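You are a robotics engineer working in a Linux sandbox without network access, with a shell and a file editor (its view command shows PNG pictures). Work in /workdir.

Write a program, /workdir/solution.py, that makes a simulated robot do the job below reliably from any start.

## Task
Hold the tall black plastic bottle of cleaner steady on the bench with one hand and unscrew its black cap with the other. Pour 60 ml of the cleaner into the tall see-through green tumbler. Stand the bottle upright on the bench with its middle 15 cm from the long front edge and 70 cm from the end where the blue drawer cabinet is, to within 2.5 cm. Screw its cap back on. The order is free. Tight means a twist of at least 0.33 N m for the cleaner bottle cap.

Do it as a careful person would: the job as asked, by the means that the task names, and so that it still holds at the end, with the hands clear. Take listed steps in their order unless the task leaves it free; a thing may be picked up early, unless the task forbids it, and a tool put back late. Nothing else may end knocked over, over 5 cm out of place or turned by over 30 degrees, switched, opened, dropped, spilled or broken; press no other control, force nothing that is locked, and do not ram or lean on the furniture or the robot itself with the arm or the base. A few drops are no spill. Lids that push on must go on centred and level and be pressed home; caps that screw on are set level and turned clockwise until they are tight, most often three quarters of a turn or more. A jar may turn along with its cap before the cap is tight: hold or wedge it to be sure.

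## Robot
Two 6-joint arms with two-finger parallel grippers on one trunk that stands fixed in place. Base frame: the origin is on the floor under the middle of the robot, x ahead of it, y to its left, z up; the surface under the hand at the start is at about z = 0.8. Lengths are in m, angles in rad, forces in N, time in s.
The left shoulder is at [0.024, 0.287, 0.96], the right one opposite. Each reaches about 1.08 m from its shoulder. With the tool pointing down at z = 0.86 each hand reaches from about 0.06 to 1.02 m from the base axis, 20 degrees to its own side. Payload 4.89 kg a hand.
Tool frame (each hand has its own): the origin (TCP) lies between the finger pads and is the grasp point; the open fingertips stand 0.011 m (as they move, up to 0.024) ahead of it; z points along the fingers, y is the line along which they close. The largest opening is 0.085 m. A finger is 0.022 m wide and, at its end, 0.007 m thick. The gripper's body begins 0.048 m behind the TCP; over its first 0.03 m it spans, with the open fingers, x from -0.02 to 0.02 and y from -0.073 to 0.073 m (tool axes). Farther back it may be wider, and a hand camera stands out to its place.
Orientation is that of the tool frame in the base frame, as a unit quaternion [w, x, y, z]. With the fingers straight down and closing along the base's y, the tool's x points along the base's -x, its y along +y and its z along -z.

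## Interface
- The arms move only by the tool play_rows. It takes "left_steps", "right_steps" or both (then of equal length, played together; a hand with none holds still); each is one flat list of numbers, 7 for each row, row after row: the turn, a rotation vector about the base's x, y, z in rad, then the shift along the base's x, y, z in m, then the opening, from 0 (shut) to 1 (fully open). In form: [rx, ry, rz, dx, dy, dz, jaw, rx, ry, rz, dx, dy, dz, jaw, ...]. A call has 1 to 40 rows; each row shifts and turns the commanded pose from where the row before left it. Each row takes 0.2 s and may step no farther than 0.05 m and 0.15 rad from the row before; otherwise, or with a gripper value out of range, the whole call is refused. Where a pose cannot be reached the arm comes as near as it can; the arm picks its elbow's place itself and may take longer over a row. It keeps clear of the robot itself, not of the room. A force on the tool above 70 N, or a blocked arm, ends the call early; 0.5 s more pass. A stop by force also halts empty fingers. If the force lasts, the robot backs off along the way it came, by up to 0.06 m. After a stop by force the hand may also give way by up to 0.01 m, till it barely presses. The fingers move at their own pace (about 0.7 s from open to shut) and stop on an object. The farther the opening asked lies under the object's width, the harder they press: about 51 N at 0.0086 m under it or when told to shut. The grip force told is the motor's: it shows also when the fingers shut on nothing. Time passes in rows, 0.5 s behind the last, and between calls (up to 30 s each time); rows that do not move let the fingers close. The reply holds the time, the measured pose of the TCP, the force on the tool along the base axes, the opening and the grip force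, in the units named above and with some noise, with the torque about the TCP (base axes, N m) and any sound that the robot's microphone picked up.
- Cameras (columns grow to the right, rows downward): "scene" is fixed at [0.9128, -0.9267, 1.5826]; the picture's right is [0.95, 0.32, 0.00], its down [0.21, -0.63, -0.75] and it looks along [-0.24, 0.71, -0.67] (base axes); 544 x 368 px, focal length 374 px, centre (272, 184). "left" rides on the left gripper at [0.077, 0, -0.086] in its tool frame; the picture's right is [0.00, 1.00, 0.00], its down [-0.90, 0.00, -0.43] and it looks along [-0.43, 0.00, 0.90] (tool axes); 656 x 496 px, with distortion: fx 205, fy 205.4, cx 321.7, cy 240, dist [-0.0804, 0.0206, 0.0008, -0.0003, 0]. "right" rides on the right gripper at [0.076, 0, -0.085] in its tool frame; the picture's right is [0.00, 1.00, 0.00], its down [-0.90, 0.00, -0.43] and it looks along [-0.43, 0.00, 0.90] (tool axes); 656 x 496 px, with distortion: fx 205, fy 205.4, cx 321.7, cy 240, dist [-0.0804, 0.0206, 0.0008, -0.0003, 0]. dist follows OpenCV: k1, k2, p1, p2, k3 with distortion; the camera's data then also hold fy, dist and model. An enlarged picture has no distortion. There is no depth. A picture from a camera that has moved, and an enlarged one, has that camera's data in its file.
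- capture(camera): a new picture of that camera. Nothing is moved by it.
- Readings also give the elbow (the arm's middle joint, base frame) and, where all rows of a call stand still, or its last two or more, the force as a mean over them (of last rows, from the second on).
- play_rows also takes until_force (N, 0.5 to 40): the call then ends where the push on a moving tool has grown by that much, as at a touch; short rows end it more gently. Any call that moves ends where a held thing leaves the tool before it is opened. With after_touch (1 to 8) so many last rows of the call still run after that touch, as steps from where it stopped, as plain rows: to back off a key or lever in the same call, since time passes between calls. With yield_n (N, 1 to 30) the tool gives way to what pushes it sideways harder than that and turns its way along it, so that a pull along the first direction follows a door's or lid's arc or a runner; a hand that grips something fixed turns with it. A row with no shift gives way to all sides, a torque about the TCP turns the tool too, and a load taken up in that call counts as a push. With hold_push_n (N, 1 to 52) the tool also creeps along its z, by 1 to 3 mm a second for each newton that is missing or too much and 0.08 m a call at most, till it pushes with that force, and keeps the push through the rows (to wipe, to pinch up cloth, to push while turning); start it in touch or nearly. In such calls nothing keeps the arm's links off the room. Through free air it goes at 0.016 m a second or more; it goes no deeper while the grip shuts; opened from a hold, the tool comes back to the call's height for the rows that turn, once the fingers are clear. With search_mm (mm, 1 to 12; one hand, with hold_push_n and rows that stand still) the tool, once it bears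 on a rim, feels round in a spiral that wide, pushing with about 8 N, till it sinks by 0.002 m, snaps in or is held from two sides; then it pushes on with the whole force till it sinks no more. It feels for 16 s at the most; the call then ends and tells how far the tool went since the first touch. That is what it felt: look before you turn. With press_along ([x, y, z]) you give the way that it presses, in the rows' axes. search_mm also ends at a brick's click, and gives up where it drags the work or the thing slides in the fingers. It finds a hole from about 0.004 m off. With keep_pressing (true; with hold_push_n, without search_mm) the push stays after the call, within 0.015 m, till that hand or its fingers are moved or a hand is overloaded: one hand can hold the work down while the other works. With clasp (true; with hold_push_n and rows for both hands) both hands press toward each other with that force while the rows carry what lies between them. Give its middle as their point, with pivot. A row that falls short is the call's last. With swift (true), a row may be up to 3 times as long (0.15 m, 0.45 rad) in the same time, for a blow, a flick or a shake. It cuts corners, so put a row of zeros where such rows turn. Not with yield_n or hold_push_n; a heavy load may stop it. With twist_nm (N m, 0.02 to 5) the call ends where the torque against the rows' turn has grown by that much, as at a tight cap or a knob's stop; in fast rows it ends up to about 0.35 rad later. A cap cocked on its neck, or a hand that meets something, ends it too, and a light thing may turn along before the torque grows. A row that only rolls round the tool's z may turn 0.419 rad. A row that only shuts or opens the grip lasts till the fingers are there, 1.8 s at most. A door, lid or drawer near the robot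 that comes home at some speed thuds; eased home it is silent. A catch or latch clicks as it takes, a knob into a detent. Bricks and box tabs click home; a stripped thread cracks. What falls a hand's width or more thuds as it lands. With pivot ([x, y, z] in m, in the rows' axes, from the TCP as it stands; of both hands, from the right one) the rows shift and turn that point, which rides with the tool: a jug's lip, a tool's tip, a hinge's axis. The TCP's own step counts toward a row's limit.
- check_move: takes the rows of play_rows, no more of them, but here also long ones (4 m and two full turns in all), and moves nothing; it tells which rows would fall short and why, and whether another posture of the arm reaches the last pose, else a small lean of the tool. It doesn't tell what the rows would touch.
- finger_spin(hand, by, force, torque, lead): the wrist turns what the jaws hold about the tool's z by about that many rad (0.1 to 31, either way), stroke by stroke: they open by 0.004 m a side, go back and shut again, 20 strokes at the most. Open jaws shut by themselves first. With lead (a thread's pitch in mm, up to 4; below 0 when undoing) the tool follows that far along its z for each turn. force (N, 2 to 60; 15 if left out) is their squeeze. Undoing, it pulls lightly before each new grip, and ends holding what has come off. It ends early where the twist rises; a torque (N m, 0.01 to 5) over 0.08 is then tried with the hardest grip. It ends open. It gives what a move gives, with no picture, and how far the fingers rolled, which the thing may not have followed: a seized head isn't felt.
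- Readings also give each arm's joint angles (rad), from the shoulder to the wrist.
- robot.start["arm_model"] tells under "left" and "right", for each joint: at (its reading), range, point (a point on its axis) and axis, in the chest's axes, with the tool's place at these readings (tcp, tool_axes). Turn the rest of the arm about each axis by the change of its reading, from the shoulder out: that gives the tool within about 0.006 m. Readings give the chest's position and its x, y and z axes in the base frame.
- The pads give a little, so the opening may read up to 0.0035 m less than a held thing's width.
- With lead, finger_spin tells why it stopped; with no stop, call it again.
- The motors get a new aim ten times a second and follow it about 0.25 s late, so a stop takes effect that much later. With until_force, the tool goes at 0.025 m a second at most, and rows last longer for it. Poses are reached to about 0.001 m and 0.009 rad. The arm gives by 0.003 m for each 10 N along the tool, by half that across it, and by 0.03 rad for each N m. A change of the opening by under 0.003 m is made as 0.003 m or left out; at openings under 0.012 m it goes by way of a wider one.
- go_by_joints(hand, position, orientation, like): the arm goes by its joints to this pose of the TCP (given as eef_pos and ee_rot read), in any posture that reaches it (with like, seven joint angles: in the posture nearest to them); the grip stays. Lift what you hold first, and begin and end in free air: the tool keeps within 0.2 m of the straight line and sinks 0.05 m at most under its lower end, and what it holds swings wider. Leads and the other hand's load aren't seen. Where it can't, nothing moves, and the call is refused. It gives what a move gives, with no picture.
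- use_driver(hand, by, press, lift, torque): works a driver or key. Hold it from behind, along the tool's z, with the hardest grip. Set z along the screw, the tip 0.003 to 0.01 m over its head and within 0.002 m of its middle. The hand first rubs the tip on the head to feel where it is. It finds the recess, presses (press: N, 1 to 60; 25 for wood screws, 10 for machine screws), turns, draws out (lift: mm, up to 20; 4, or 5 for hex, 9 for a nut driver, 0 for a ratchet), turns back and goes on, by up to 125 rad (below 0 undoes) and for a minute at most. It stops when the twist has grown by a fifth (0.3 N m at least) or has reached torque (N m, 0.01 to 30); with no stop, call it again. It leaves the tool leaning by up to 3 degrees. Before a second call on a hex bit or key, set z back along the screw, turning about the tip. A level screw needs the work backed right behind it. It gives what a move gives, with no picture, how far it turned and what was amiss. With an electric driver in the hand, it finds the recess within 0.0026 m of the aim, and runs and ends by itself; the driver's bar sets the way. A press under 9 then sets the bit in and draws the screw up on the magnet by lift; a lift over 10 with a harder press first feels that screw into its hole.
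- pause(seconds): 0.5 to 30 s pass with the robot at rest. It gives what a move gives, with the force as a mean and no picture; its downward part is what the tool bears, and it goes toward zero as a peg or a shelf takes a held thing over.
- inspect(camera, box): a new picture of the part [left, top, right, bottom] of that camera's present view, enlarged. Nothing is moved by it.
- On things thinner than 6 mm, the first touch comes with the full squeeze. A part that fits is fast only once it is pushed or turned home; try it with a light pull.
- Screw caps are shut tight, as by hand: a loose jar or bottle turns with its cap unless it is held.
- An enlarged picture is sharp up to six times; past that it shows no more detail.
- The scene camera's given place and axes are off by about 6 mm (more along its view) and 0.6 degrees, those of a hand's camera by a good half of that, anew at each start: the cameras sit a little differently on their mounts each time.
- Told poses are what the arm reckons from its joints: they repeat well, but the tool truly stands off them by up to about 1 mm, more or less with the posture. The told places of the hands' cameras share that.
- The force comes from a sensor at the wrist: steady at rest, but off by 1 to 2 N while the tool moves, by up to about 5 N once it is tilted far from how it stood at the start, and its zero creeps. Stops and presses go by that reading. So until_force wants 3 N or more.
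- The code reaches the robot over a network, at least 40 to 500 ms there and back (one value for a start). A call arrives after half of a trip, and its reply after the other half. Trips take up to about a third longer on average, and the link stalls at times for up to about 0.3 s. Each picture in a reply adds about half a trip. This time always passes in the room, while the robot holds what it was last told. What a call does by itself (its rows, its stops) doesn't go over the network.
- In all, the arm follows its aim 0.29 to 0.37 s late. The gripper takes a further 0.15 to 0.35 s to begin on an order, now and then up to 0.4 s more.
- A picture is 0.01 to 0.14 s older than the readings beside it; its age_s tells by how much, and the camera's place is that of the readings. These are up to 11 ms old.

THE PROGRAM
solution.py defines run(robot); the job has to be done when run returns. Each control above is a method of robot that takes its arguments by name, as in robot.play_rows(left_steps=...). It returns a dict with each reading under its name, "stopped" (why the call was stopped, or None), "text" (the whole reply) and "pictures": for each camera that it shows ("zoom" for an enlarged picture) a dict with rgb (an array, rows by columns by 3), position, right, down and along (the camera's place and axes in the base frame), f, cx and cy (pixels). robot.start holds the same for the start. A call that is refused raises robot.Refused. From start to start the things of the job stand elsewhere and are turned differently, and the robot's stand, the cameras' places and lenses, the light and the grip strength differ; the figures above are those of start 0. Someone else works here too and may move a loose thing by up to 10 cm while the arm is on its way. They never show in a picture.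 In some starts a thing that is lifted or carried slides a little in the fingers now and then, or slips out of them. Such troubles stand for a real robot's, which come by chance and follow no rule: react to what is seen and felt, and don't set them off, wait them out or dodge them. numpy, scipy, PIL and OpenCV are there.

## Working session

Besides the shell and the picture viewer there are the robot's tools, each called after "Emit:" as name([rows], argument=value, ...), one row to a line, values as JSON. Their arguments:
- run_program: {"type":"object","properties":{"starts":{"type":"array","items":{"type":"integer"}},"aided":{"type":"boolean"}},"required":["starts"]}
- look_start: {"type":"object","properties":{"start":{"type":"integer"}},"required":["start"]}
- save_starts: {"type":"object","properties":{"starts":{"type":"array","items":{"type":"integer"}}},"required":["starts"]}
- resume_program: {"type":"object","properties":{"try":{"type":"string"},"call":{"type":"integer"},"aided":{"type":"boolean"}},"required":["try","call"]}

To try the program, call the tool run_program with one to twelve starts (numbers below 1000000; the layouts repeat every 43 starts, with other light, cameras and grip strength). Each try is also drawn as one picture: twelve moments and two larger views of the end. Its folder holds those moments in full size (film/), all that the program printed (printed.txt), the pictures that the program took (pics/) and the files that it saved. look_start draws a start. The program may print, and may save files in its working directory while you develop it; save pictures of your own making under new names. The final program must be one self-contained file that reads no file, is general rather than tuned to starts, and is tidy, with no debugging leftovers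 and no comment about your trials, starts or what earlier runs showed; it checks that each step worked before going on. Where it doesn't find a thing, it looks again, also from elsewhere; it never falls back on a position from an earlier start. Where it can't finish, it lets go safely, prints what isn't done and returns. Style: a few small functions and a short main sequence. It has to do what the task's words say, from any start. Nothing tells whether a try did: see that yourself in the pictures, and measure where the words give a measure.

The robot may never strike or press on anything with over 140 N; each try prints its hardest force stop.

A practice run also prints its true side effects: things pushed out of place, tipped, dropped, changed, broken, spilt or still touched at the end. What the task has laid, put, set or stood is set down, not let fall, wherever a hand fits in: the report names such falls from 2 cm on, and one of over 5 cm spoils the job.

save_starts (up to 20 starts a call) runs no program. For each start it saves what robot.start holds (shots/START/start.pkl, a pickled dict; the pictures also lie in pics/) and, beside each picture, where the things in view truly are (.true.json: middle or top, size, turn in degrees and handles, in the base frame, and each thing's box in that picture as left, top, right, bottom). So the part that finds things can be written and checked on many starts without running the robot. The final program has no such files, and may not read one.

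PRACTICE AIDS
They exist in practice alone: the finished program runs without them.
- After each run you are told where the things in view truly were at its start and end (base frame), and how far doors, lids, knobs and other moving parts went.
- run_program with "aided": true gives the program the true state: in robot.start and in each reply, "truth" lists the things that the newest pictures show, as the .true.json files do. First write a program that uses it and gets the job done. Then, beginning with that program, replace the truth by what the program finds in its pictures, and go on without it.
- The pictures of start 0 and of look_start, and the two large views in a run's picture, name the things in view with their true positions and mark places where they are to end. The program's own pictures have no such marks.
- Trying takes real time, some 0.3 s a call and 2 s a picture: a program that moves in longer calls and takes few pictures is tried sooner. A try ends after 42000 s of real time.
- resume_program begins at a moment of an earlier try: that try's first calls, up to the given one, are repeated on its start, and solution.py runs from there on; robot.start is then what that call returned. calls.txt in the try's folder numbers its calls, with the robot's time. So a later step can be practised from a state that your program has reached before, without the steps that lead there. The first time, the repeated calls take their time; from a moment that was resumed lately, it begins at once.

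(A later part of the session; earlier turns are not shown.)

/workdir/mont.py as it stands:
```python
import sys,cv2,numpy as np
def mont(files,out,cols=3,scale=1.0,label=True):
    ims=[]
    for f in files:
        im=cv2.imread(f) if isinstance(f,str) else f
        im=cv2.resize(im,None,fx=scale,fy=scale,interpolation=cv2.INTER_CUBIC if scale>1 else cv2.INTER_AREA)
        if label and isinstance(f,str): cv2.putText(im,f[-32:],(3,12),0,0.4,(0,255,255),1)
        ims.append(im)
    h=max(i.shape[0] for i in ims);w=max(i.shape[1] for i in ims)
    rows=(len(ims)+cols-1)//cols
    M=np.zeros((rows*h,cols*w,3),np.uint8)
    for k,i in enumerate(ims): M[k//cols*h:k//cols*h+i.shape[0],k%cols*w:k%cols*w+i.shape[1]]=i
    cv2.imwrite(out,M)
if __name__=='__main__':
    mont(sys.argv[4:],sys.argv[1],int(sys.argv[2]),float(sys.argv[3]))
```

View /workdir/v/a.png

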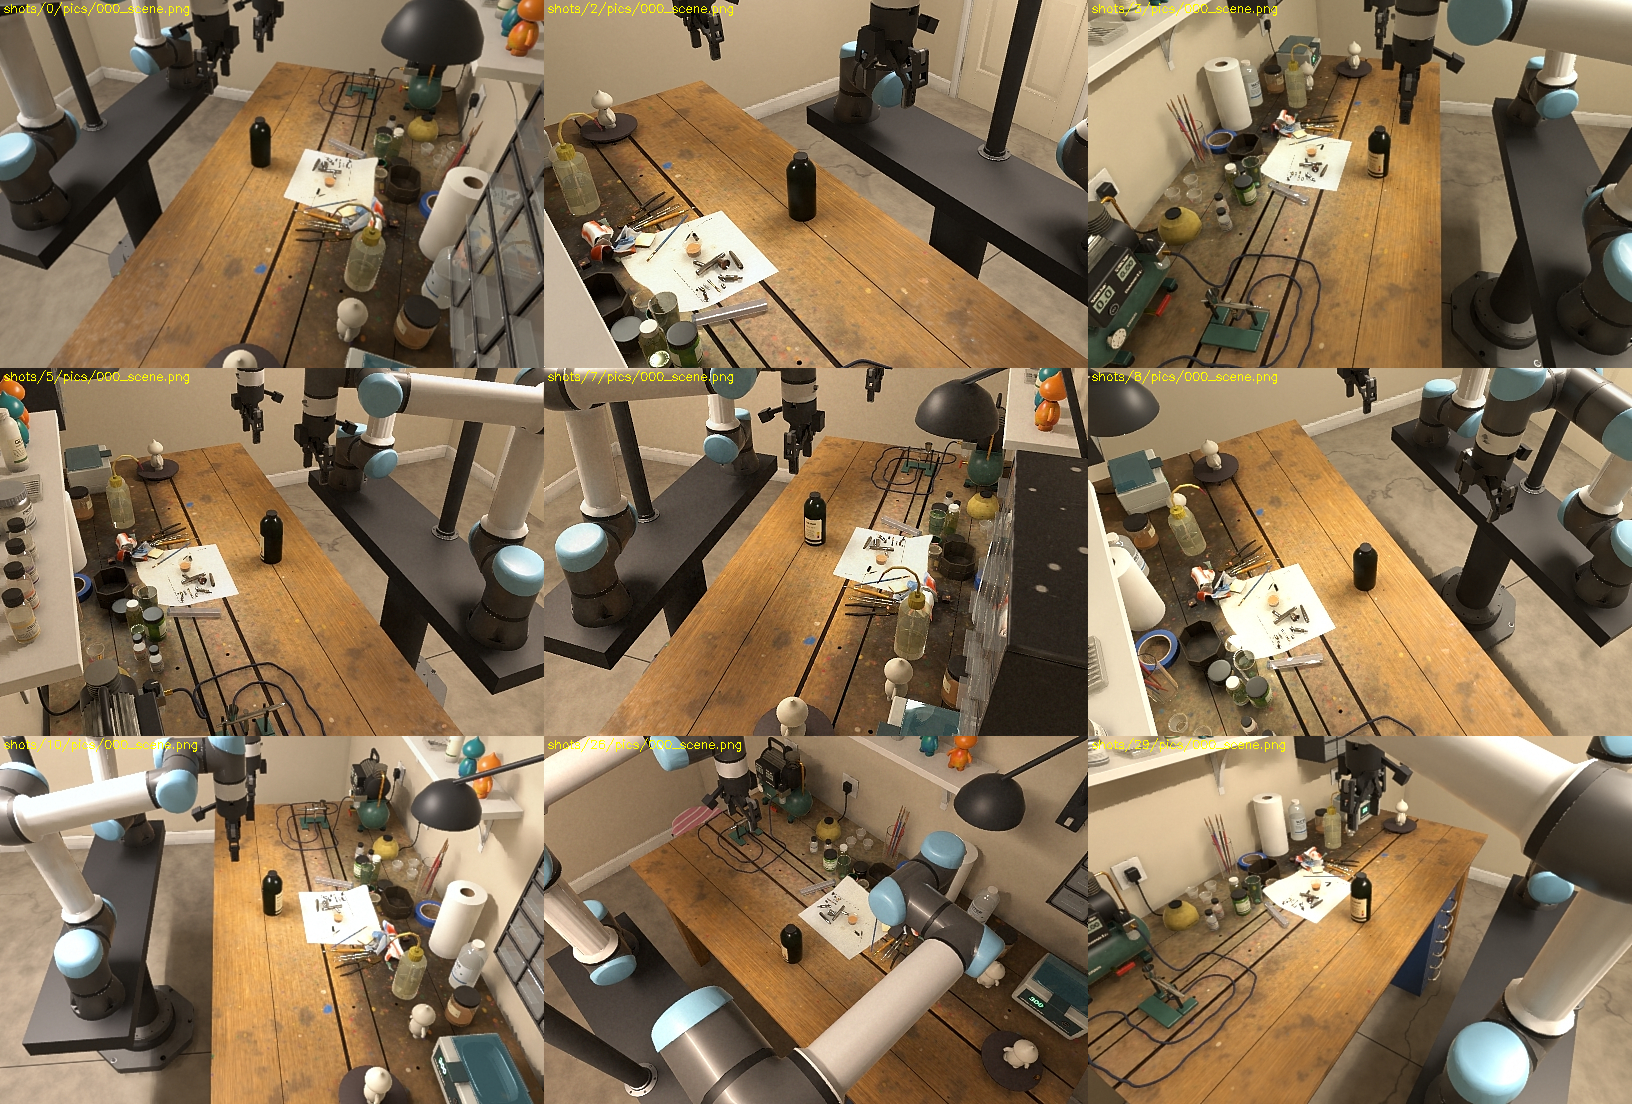

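View /workdir/v/b.png

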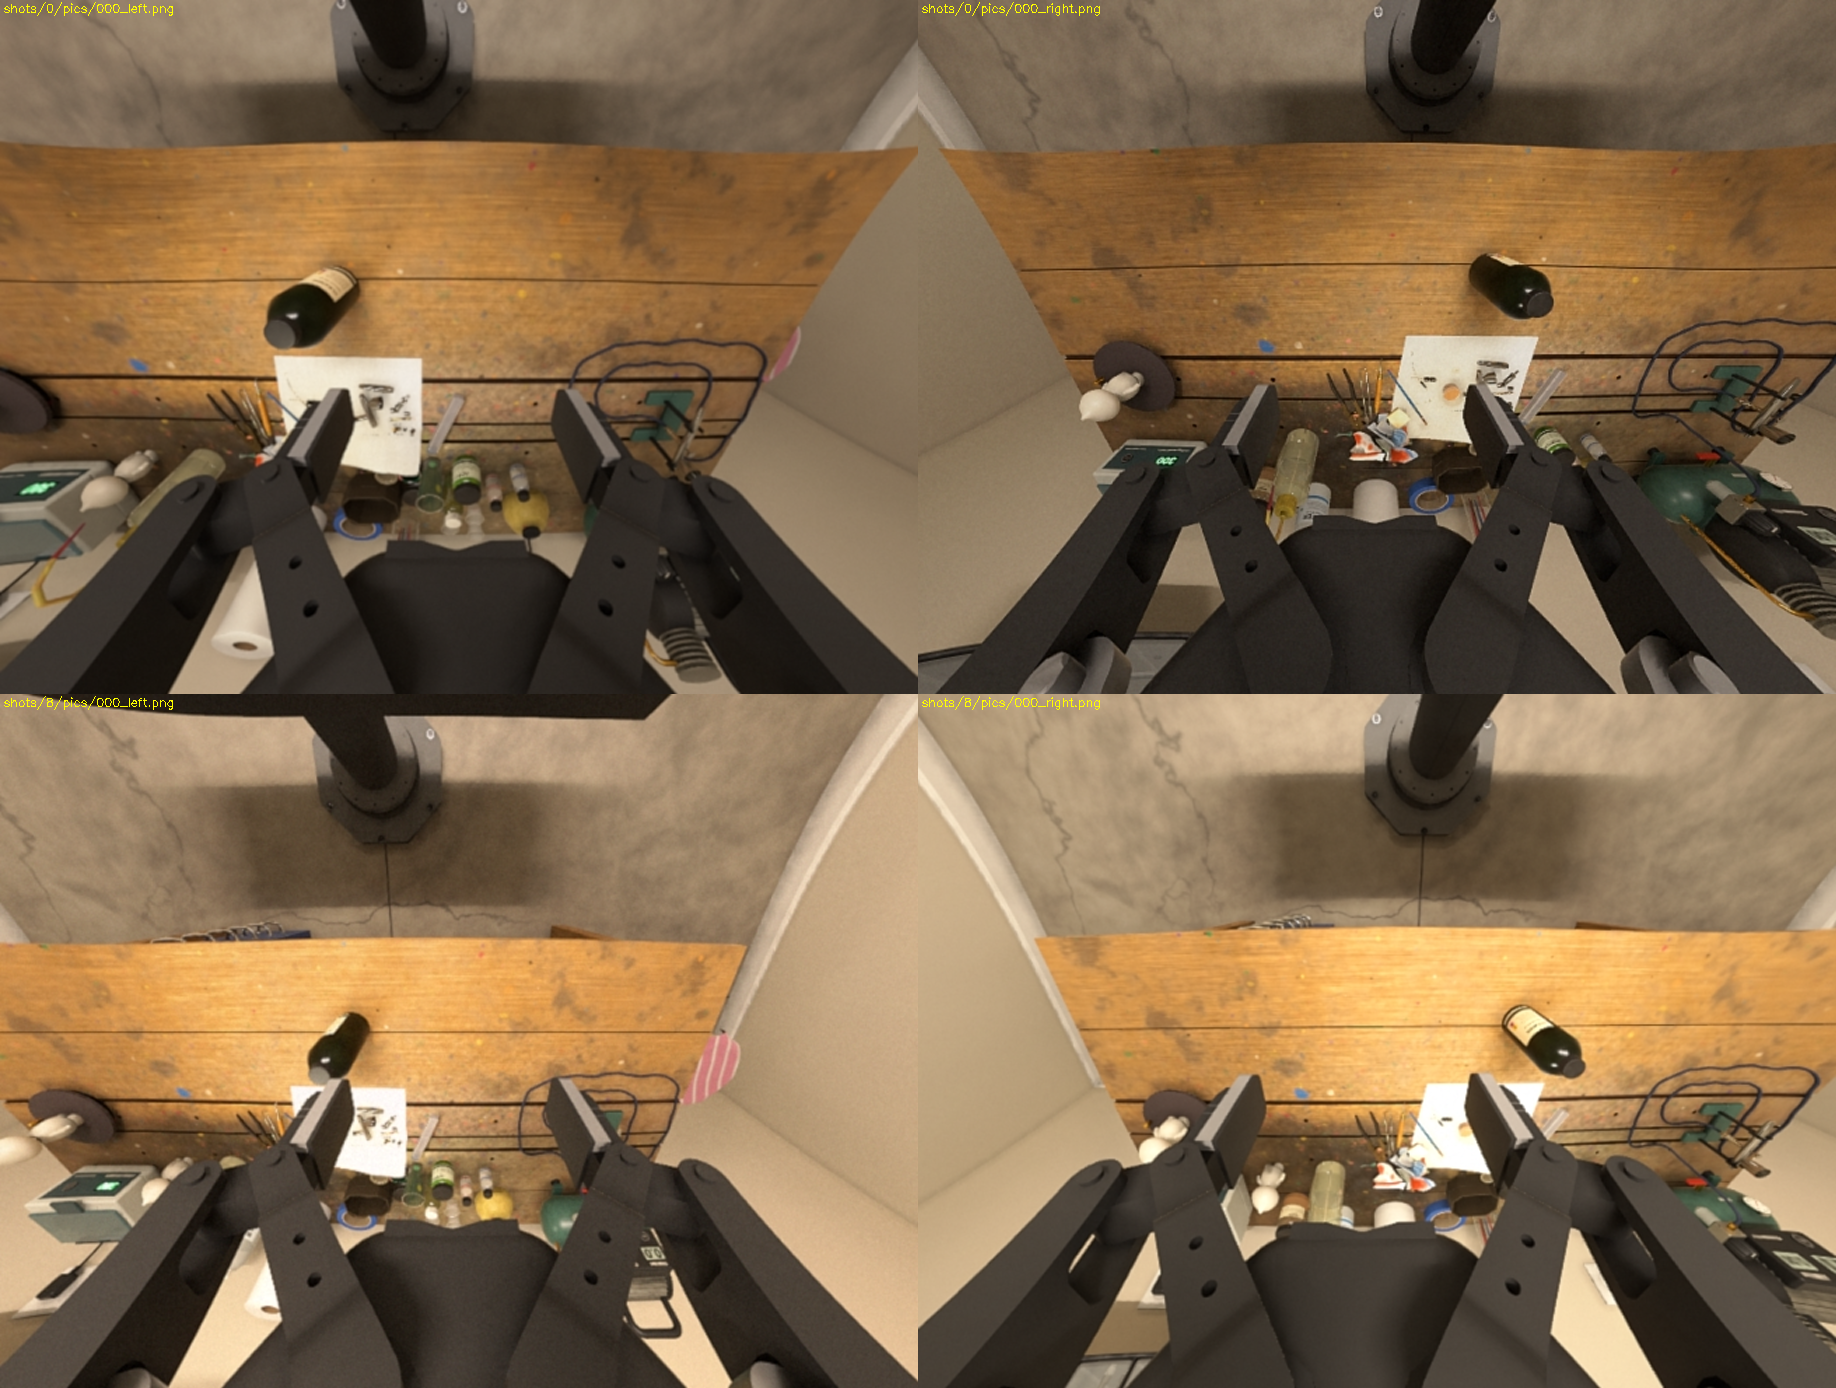

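```bash
cd /workdir; cat > kin.py <<'E'
import numpy as np,pickle
from scipy.spatial.transform import Rotation as Rot
from scipy.optimize import least_squares
S=pickle.load(open('/workdir/shots/0/start.pkl','rb'))
def fk(hand,q,M=None):
    m=(M or S['arm_model'])[hand]
    R=np.eye(3);t=np.array([0,0,0.96]);pts=[]
    for p,a,q0,qi in zip(m['point'],m['axis'],m['at'],q):
        p=np.array(p);pts.append(R@p+t)
        r=Rot.from_rotvec(np.array(a)*(qi-q0)).as_matrix()
        t=t+R@(p-r@p);R=R@r
    return R@np.array(m['tcp'])+t,R@np.array(m['tool_axes']).T,np.array(pts)
def ik(hand,p,R,q0):
    m=S['arm_model'][hand];idx=[0,1,3,4,5,6];rg=np.array(m['range'])[idx]
    def full(x):
        q=np.zeros(7);q[idx]=x;return q
    def f(x):
        a,b,_=fk(hand,full(x));return np.r_[a-p,0.2*Rot.from_matrix(b@R.T).as_rotvec()]
    r=least_squares(f,np.clip(np.array(q0,float)[idx],rg[:,0]+1e-3,rg[:,1]-1e-3),bounds=(rg[:,0],rg[:,1]))
    return full(r.x),np.linalg.norm(r.fun)
def side(yaw,pitch=0):
    z=np.array([np.cos(yaw)*np.cos(pitch),np.sin(yaw)*np.cos(pitch),-np.sin(pitch)])
    y=np.array([np.sin(yaw),-np.cos(yaw),0]);return np.c_[np.cross(y,z),y,z]
if __name__=='__main__':
    np.set_printoptions(precision=3,suppress=True,linewidth=160)
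    print(fk('left',S['left_joint angles'])[:2]); print(side(0))
    rng=np.random.default_rng(0)
    for p,R in [((0.55,0,0.87),side(-0.8)),((0.45,-0.25,0.87),side(-1.0)),((0.44,0.09,0.87),side(-0.8)),((0.99,0.11,0.92),side(-0.8))]:
        sols=[]
        for k in range(40):
            rg=np.array(S['arm_model']['left']['range'])
            q,e=ik('left',np.array(p),R,rng.uniform(rg[:,0],rg[:,1]))
            if e<1e-4 and not any(np.abs(q-s).max()<0.01 for s in sols): sols.append(q)
        print(p)
        for q in sols: print('  ',q, fk('left',q)[2][3:].ravel())
E
python3 kin.py
```

```text
(array([0.539, 0.154, 1.131]), array([[-1.   , -0.002, -0.   ],
       [-0.002,  1.   ,  0.   ],
       [ 0.   ,  0.   , -1.   ]]))
[[ 0.  0.  1.]
 [ 0. -1.  0.]
 [ 1.  0. -0.]]
(0.55, 0, 0.87)
   [ 0.317  0.536  0.     2.171  1.136 -1.088  0.   ] [0.264 0.346 1.325 0.421 0.294 0.97  0.381 0.174 0.97  0.451 0.102 0.87 ]
(0.45, -0.25, 0.87)
   [ 0.81   0.714  0.     1.774  0.918 -1.38   0.   ] [ 0.247  0.214  1.281  0.411  0.041  0.97   0.319 -0.046  0.97   0.373 -0.13   0.87 ]
(0.44, 0.09, 0.87)
   [ 0.102  0.374  0.     2.585  1.389 -0.873  0.   ] [0.214 0.397 1.356 0.284 0.39  0.97  0.271 0.264 0.97  0.341 0.192 0.87 ]
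(0.99, 0.11, 0.92)
   [ 0.003  1.146  0.     0.724  0.299 -0.774  0.   ] [0.447 0.412 1.135 0.822 0.411 1.02  0.821 0.284 1.02  0.891 0.212 0.92 ]
```

```bash
cd /workdir; cat > lib0.py <<'E'
import numpy as np, cv2, os, sys, pickle, time
from scipy.spatial.transform import Rotation as Rot
np.set_printoptions(precision=4,suppress=True,linewidth=160)
def side(yaw,pitch=0):
    z=np.array([np.cos(yaw)*np.cos(pitch),np.sin(yaw)*np.cos(pitch),-np.sin(pitch)])
    y=np.array([np.sin(yaw),-np.cos(yaw),0]);return np.c_[np.cross(y,z),y,z]
def down(yaw=0): return Rot.from_rotvec([0,0,yaw]).as_matrix()@np.diag([-1.,1,-1])
def quat(R): x,y,z,w=Rot.from_matrix(R).as_quat(); return [w,x,y,z]
class B:
    def __init__(s,robot):
        s.r=robot;s.s=dict(robot.start);s.jaw={h:min(1,s.s[h+'_width']/0.085) for h in('left','right')};s.n=0
    def call(s,name,**k):
        o=getattr(s.r,name)(**k); s.s.update(o); return o
    def pose(s,h):
        w,x,y,z=s.s[h+'_ee_rot'];return np.array(s.s[h+'_eef_pos']),Rot.from_quat([x,y,z,w]).as_matrix()
    def rows(s,h,p=None,R=None,jaw=None,v=0.04,w=0.12):
        p0,R0=s.pose(h)
        d=np.zeros(3) if p is None else np.array(p)-p0
        r=np.zeros(3) if R is None else Rot.from_matrix(R@R0.T).as_rotvec()
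        if jaw is not None: s.jaw[h]=jaw
        n=max(1,int(np.ceil(max(np.linalg.norm(d)/v,np.linalg.norm(r)/w))))
        return [[*(r/n),*(d/n),s.jaw[h]]]*n
    def move(s,h,p=None,R=None,jaw=None,v=0.04,w=0.12,**k):
        rows=s.rows(h,p,R,jaw,v,w)
        for i in range(0,len(rows),40):
            o=s.call('play_rows',**{h+'_steps':[float(x) for r in rows[i:i+40] for x in r]},**k)
            if o['stopped']: print('STOP',o['stopped']);break
        return o
    def pic(s,cam,name,box=None):
        o=s.call('capture',camera=cam) if box is None else s.call('inspect',camera=cam,box=[int(b) for b in box])
        p=o['pictures'][cam if box is None else 'zoom']
        pickle.dump((p,{k:v for k,v in s.s.items() if k!='pictures'}),open(name+'.pkl','wb'))
        return p
    def truth(s,n):
        return next(t for t in s.r.start['truth'] if t['name']==n)
def project(p,X):
    d=np.atleast_2d(X)-p['position'];c=np.c_[d@p['right'],d@p['down'],d@p['along']]
    K=np.array([[p['f'],0,p['cx']],[0,p.get('fy',p['f']),p['cy']],[0,0,1.]])
    return cv2.projectPoints(c,np.zeros(3),np.zeros(3),K,np.array(p.get('dist',np.zeros(5)),float))[0][:,0]
E
cat > e1.py <<'E'
def run(robot):
    b=B(robot)
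    print(os.getcwd(), [m for m in dir(robot) if not m.startswith('_')])
    print(robot.start['truth'])
    bo=np.array(b.truth('cleaner bottle')['centre']);tu=np.array(b.truth('rinse tumbler')['centre'])
    for i in range(3): print(b.call('pause',seconds=2)['text'])
    o=b.call('go_by_joints',hand='left',position=[bo[0]-0.05,bo[1]+0.2,1.08],orientation=quat(side(-0.8)),like=[0.3,0.5,0,2.1,1.1,-1.1,0])
    print(o['text'],o.keys())
    b.pic('left','a1');b.pic('scene','a2')
    R=side(-0.8)
    o=b.move('left',tu+[0,0,0.16]-0.1*R[:,2],side(-0.8,0.3));print(o['text'],o['pictures'].keys())
    p=b.pic('left','a3')
    u,v=project(p,tu)[0]; b.pic('left','a4',[u-80,v-60,u+80,v+60])
    o=b.move('left',tu+[0,0,0.07]-0.1*side(-0.2)[:,2],side(-0.2,0.0))
    p=b.pic('left','a5')
    u,v=project(p,tu)[0]; b.pic('left','a6',[u-80,v-60,u+80,v+60])
    p=b.pic('scene','a7')
    u,v=project(p,tu)[0]; b.pic('scene','a8',[u-45,v-30,u+45,v+30])
    b.move('left',tu+[0,0,0.16]-0.1*R[:,2],R)
    b.move('left',bo+[0,0,0.2]-0.1*R[:,2],R)
    b.move('left',bo+[0,0,-0.01]-0.1*R[:,2],R)
    p=b.pic('left','a9')
    u,v=project(p,bo+[0,0,0.06])[0]; b.pic('left','a10',[u-80,v-60,u+80,v+60])
    b.move('left',bo+[0,0,-0.01],R,v=0.02)
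    p=b.pic('left','a11')
    o=b.move('left',jaw=0.0);print(o['text'])
    p=b.pic('left','a12')
    for i in range(3): print(b.call('pause',seconds=2)['text'])
    b.move('right',bo+[0,0,0.16],down(0.0))
    b.pic('right','a13');b.pic('scene','a14')
    o=b.move('right',[bo[0],bo[1],0.97],down(0.0),jaw=0.55,v=0.02);print(o['text'])
    b.pic('right','a15');b.pic('left','a16')
E
cat lib0.py e1.py > solution.py
```

```text
(no output)
```

Emit:
run_program(starts=[0], aided=true)

```text
start 0: the program ran to its end; ended at 44 s after 32 calls; force stops 0; side effects: cleaner bottle is still touched; picture: runs/005_start0/film.png
truly, at the start (base frame, m): cleaner bottle middle [0.579, -0.015, 0.882], turned -36.0 degrees; rinse tumbler middle [0.947, 0.118, 0.846], turned -90.0 degrees; front bench strip top [0.53, -0.05, 0.8], turned -90.0 degrees; cleaner bottle cap middle [0.579, -0.015, 0.962], turned -36.0 degrees; airbrush handle middle [0.757, 0.024, 0.806], turned -6.0 degrees; air valve middle [0.786, 0.069, 0.806], turned 51.0 degrees; needle case middle [0.834, 0.144, 0.808], turned 69.0 degrees; airbrush body middle [0.806, 0.003, 0.808], turned 101.0 degrees; needle guide middle [0.829, 0.061, 0.803], turned -174.0 degrees
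truly, at the end (base frame, m): cleaner bottle middle [0.579, -0.016, 0.883], turned -37.0 degrees; rinse tumbler middle [0.947, 0.118, 0.846], turned -90.0 degrees; front bench strip top [0.53, -0.05, 0.8], turned -90.0 degrees; cleaner bottle cap middle [0.579, -0.016, 0.962], turned -37.0 degrees; airbrush handle middle [0.757, 0.024, 0.806], turned -6.0 degrees; airbrush body middle [0.806, 0.003, 0.808], turned 101.0 degrees; air valve middle [0.786, 0.069, 0.806], turned 51.0 degrees; spring guide middle [0.806, 0.052, 0.805], turned 9.0 degrees; small plastic cup middle [0.817, -0.052, 0.816], turned -90.0 degrees; paper towel middle [0.825, -0.032, 0.803], its own corners [[0.7, 0.106, 0.8], [0.697, -0.148, 0.8], [0.949, -0.177, 0.8], [0.944, 0.09, 0.833]], 100% lying open; chuck nut middle [0.814, 0.075, 0.804], turned 179.0 degrees; needle guide middle [0.829, 0.061, 0.803], turned -174.0 degrees; needle spring middle [0.842, 0.053, 0.803], turned 8.0 degrees; nozzle head middle [0.853, 0.052, 0.804], turned -169.0 degrees; needle cap middle [0.854, 0.068, 0.803], turned -90.0 degrees; airbrush needle middle [0.87, 0.019, 0.801], turned 4.0 degrees
 1.569, 0.138]
right_elbow: [0.0851, -0.409, 1.384]
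chest position: [0.0, -0.0001, 0.9601]
chest axes: [[1.0, 0.0, 0.0], [0.0, 1.0, 0.0], [0.0, 0.0, 1.0]]
time_s: 36.0
left_eef_pos: [0.5786, -0.0157, 0.8718]
left_ee_rot: [0.274, 0.652, -0.277, 0.65]
left_ft_force: [1.0, -2.5, -0.1]
left_mean force: [0.43, -1.82, -0.09]
left_torque: [-0.15, -0.11, 0.23]
left_width: 0.0645
left_finger_force: 48.1
left_joint angles: [0.332, 0.571, 0.0, 2.073, 1.07, -1.101, -0.003]
left_elbow: [0.275, 0.3389, 1.3169]
right_eef_pos: [0.5519, -0.2159, 1.1859]
right_ee_rot: [-0.002, 0.0, 1.0, 0.001]
right_ft_force: [-0.6, -0.4, 0.0]
right_mean force: [-0.46, -0.25, -0.04]
right_torque: [0.04, -0.09, 0.02]
right_width: 0.0853
right_finger_force: 0.0
right_joint angles: [0.138, 0.063, 0.0, 1.396, 1.456, 1.569, 0.138]
right_elbow: [0.0851, -0.409, 1.384]
chest position: [0.0, -0.0001, 0.9601]
chest axes: [[1.0, 0.0, 0.0], [0.0, 1.0, 0.0], [0.0, 0.0, 1.0]]
time_s: 38.7
left_eef_pos: [0.5786, -0.0157, 0.8718]
left_ee_rot: [0.274, 0.652, -0.277, 0.65]
left_ft_force: [0.4, -1.7, 0.3]
left_mean force: [0.48, -1.78, -0.09]
left_torque: [-0.08, 0.03, 0.23]
left_width: 0.0645
left_finger_force: 48.3
left_joint angles: [0.332, 0.571, 0.0, 2.073, 1.07, -1.101, -0.003]
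left_elbow: [0.275, 0.3389, 1.3169]
right_eef_pos: [0.5519, -0.2159, 1.1859]
right_ee_rot: [-0.002, 0.0, 1.0, 0.001]
right_ft_force: [-0.4, -0.3, 0.1]
right_mean force: [-0.44, -0.23, -0.04]
right_torque: [0.03, -0.06, 0.01]
right_width: 0.0853
right_finger_force: 0.0
right_joint angles: [0.138, 0.063, 0.0, 1.396, 1.456, 1.569, 0.138]
right_elbow: [0.0851, -0.409, 1.384]
chest position: [0.0, -0.0001, 0.9601]
chest axes: [[1.0, 0.0, 0.0], [0.0, 1.0, 0.0], [0.0, 0.0, 1.0]]
time_s: 43.2
left_eef_pos: [0.5787, -0.0157, 0.8718]
left_ee_rot: [0.274, 0.652, -0.277, 0.65]
left_ft_force: [0.4, -1.2, 0.1]
left_torque: [-0.11, 0.04, 0.2]
left_width: 0.0645
left_finger_force: 48.3
left_joint angles: [0.332, 0.571, 0.0, 2.073, 1.07, -1.101, -0.003]
left_elbow: [0.275, 0.3389, 1.3169]
right_eef_pos: [0.5789, -0.0143, 0.9697]
right_ee_rot: [-0.002, 0.001, 1.0, 0.003]
right_ft_force: [-0.3, 0.1, 0.8]
right_torque: [0.0, -0.05, 0.02]
right_width: 0.0473
right_finger_force: 0.1
right_joint angles: [0.456, 0.428, 0.0, 1.492, 1.92, 1.566, 0.457]
right_elbow: [0.215, -0.3359, 1.347]
right joints allow a turn about the tool's z of: [2.618, -3.491]
chest position: [0.0, -0.0001, 0.9601]
chest axes: [[1.0, 0.0, 0.0], [0.0, 1.0, 0.0], [0.0, 0.0, 1.0]]
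```

```bash
cd /workdir; ls -R runs/005_start0 | head -80; cat runs/005_start0/calls.txt | cut -c1-200; grep -v -E "joint|elbow|chest|right_" runs/005_start0/printed.txt | cut -c1-1500 | head -90
```

```text
runs/005_start0:
a1.pkl
a10.pkl
a11.pkl
a12.pkl
a13.pkl
a14.pkl
a15.pkl
a16.pkl
a2.pkl
a3.pkl
a4.pkl
a5.pkl
a6.pkl
a7.pkl
a8.pkl
a9.pkl
calls.txt
film
film.png
pics
printed.txt
solution.py

runs/005_start0/film:
00_0s.png
01_5s.png
02_11s.png
03_12s.png
04_17s.png
05_18s.png
06_23s.png
07_30s.png
08_36s.png
09_41s.png
10_41s.png
11_44s.png

runs/005_start0/pics:
000_left.json
000_left.png
000_right.json
000_right.png
000_scene.json
000_scene.png
007_left.json
007_left.png
008_scene.json
008_scene.png
010_left.json
010_left.png
011_zoom.json
011_zoom.png
014_left.json
014_left.png
015_zoom.json
015_zoom.png
016_scene.json
016_scene.png
017_zoom.json
017_zoom.png
022_left.json
022_left.png
023_zoom.json
023_zoom.png
025_left.json
025_left.png
028_left.json
028_left.png
034_right.json
034_right.png
036_scene.json
036_scene.png
038_right.json
038_right.png
039_left.json
039_left.png
1 2.6 s pause
2 5.3 s pause
3 8.0 s pause
4 11.3 s go_by_joints
5 11.5 s capture
6 11.8 s capture
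7 14.5 s play_rows
8 14.7 s capture
9 15.0 s inspect
10 17.1 s play_rows
11 17.3 s capture
12 17.6 s inspect
13 17.9 s capture
14 18.1 s inspect
15 20.3 s play_rows
16 23.1 s play_rows
17 25.2 s play_rows
18 25.4 s capture
19 25.6 s inspect
20 27.8 s play_rows
21 28.0 s capture
22 30.4 s play_rows
23 30.6 s capture
24 33.4 s pause
25 36.0 s pause
26 38.7 s pause
27 41.0 s play_rows
28 41.1 s capture
29 41.4 s capture
30 43.2 s play_rows
31 43.4 s capture
32 43.6 s capture
/workdir/runs/005_start0 ['Refused', 'start']
[{'name': 'cleaner bottle', 'centre': [0.579, -0.015, 0.882], 'size': [0.068, 0.068, 0.165], 'yaw': -36.0, 'tilt': 0, 'foot_top_z': [0.8, 0.965]}, {'name': 'rinse tumbler', 'centre': [0.947, 0.118, 0.846], 'size': [0.049, 0.049, 0.092], 'yaw': -90.0, 'tilt': 0, 'foot_top_z': [0.8, 0.892]}, {'name': 'front bench strip', 'top': [0.53, -0.05, 0.8], 'size': [1.1, 0.25], 'yaw': -90.0}, {'name': 'cleaner bottle cap', 'centre': [0.579, -0.015, 0.962], 'size': [0.032, 0.032, 0.013], 'yaw': -36.0, 'tilt': 0, 'foot_top_z': [0.955, 0.968]}, {'name': 'airbrush handle', 'centre': [0.757, 0.024, 0.806], 'size': [0.012, 0.012, 0.062], 'yaw': -6.0, 'tilt': 92, 'foot_top_z': [0.799, 0.813]}, {'name': 'air valve', 'centre': [0.786, 0.069, 0.806], 'size': [0.011, 0.011, 0.036], 'yaw': 51.0, 'tilt': 89, 'foot_top_z': [0.8, 0.812]}, {'name': 'needle case', 'centre': [0.834, 0.144, 0.808], 'size': [0.019, 0.016, 0.136], 'yaw': 69.0, 'tilt': 90, 'foot_top_z': [0.8, 0.816]}, {'name': 'airbrush body', 'centre': [0.806, 0.003, 0.808], 'size': [0.065, 0.024, 0.074], 'yaw': 101.0, 'tilt': 91, 'foot_top_z': [0.792, 0.825]}, {'name': 'needle guide', 'centre': [0.829, 0.061, 0.803], 'size': [0.006, 0.005, 0.043], 'yaw': -174.0, 'tilt': 90, 'foot_top_z': [0.8, 0.806]}]
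time_s: 2.6
left_eef_pos: [0.5391, 0.1536, 1.1309]
left_ee_rot: [0.0, 0.0, 1.0, 0.0]
left_ft_force: [-0.1, 0.0, 0.2]
left_mean force: [-0.19, 0.04, 0.28]
left_torque: [-0.01, -0.01, 0.0]
left_width: 0.0853
left_finger_force: 0.0
time_s: 5.3
left_eef_pos: [0.5391, 0.1535, 1.1309]
left_ee_rot: [0.0, 0.0, 1.0, 0.0]
left_ft_force: [-0.1, 0.1, 0.3]
left_mean force: [-0.16, 0.03, 0.27]
left_torque: [-0.02, -0.01, 0.0]
left_width: 0.0853
left_finger_force: 0.0
time_s: 8.0
left_eef_pos: [0.5391, 0.1535, 1.1309]
left_ee_rot: [0.0, 0.0, 1.0, 0.0]
left_ft_force: [-0.2, 0.1, 0.3]
left_mean force: [-0.16, 0.03, 0.28]
left_torque: [-0.01, -0.04, 0.0]
left_width: 0.0853
left_finger_force: 0.0
time_s: 11.3
left_eef_pos: [0.5288, 0.185, 1.0797]
left_ee_rot: [0.275, 0.651, -0.278, 0.651]
left_ft_force: [0.7, -1.6, 0.1]
left_torque: [-0.08, -0.03, 0.21]
left_width: 0.0853
left_finger_force: 0.0
time_s: 14.5
left_eef_pos: [0.8767, 0.1894, 1.006]
left_ee_rot: [0.231, 0.741, -0.313, 0.548]
left_ft_force: [0.5, -0.5, -0.6]
left_torque: [-0.14, -0.06, 0.11]
left_width: 0.0853
left_finger_force: 0.1
time_s: 30.4
left_eef_pos: [0.5786, -0.0157, 0.8718]
left_ee_rot: [0.274, 0.653, -0.276, 0.65]
left_ft_force: [0.2, -1.6, -0.4]
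left_mean force: [0.53, -1.5, -0.04]
left_torque: [-0.19, -0.12, 0.26]
left_width: 0.0645
left_finger_force: 48.5
time_s: 33.4
left_eef_pos: [0.5786, -0.0157, 0.8718]
left_ee_rot: [0.274, 0.652, -0.277, 0.65]
left_ft_force: [-0.1, -1.4, -0.4]
left_mean force: [0.46, -1.74, -0.06]
left_torque: [-0.19, -0.04, 0.24]
left_width: 0.0645
left_finger_force: 48.9
time_s: 36.0
left_eef_pos: [0.5786, -0.0157, 0.8718]
left_ee_rot: [0.274, 0.652, -0.277, 0.65]
left_ft_force: [1.0, -2.5, -0.1]
left_mean force: [0.43, -1.82, -0.09]
left_torque: [-0.15, -0.11, 0.23]
left_width: 0.0645
left_finger_force: 48.1
time_s: 38.7
left_eef_pos: [0.5786, -0.0157, 0.8718]
left_ee_rot: [0.274, 0.652, -0.277, 0.65]
left_ft_force: [0.4, -1.7, 0.3]
left_mean force: [0.48, -1.78, -0.09]
left_torque: [-0.08, 0.03, 0.23]
left_width: 0.0645
left_finger_force: 48.3
time_s: 43.2
left_eef_pos: [0.5787, -0.0157, 0.8718]
left_ee_rot: [0.274, 0.652, -0.277, 0.65]
left_ft_force: [0.4, -1.2, 0.1]
left_torque: [-0.11, 0.04, 0.2]
left_width: 0.0645
left_finger_force: 48.3
```

View /workdir/runs/005_start0/film.png

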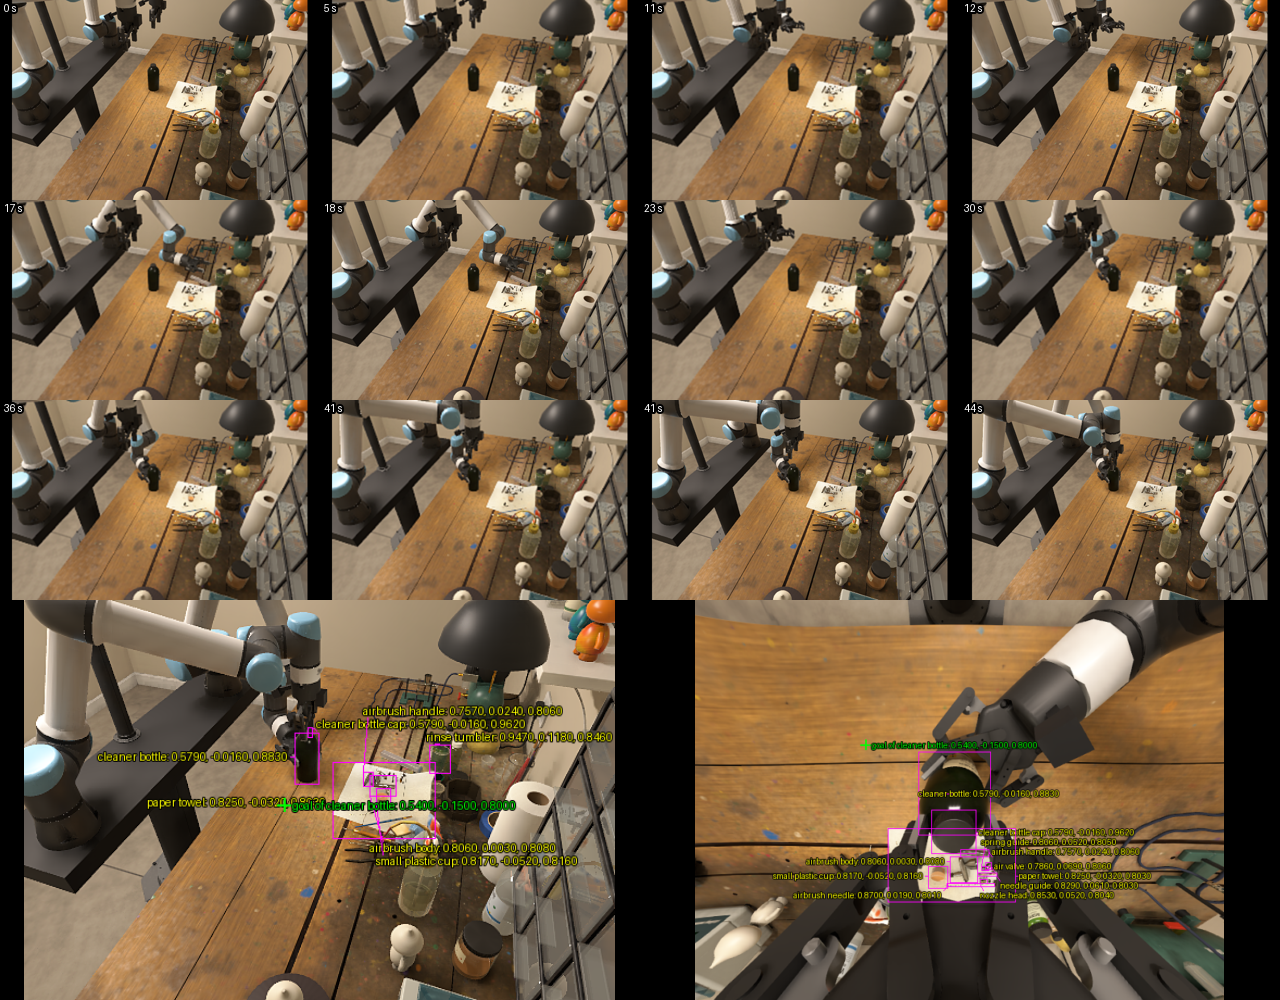

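```bash
cd /workdir; P=runs/005_start0/pics; python3 mont.py v/a.png 3 1 $P/{007_left,010_left,011_zoom,014_left,015_zoom,017_zoom}.png; python3 mont.py v/b.png 3 1 $P/{022_left,023_zoom,028_left,034_right,038_right,039_left}.png; cat $P/015_zoom.json $P/017_zoom.json; python3 -c "
import cv2
for f in ['011','015','017']: print(cv2.imread('$P/'+f+'_zoom.png').shape)"
```

```text
{"position": [0.7657, 0.1555, 0.9933], "right": [-0.1965, -0.9805, 0.005], "down": [-0.4222, 0.08, -0.903], "along": [0.8849, -0.1795, -0.4297], "f": 814.3, "cx": 330.6, "cy": 58.0, "age_s": 0.041}{"position": [0.9128, -0.9267, 1.5826], "right": [0.9468, 0.3217, 0.0], "down": [0.2145, -0.6314, -0.7452], "along": [-0.2397, 0.7056, -0.6669], "f": 2259.9, "cx": -405.0, "cy": 377.4, "age_s": 0.021}(502, 656, 3)
(502, 656, 3)
(368, 544, 3)
```

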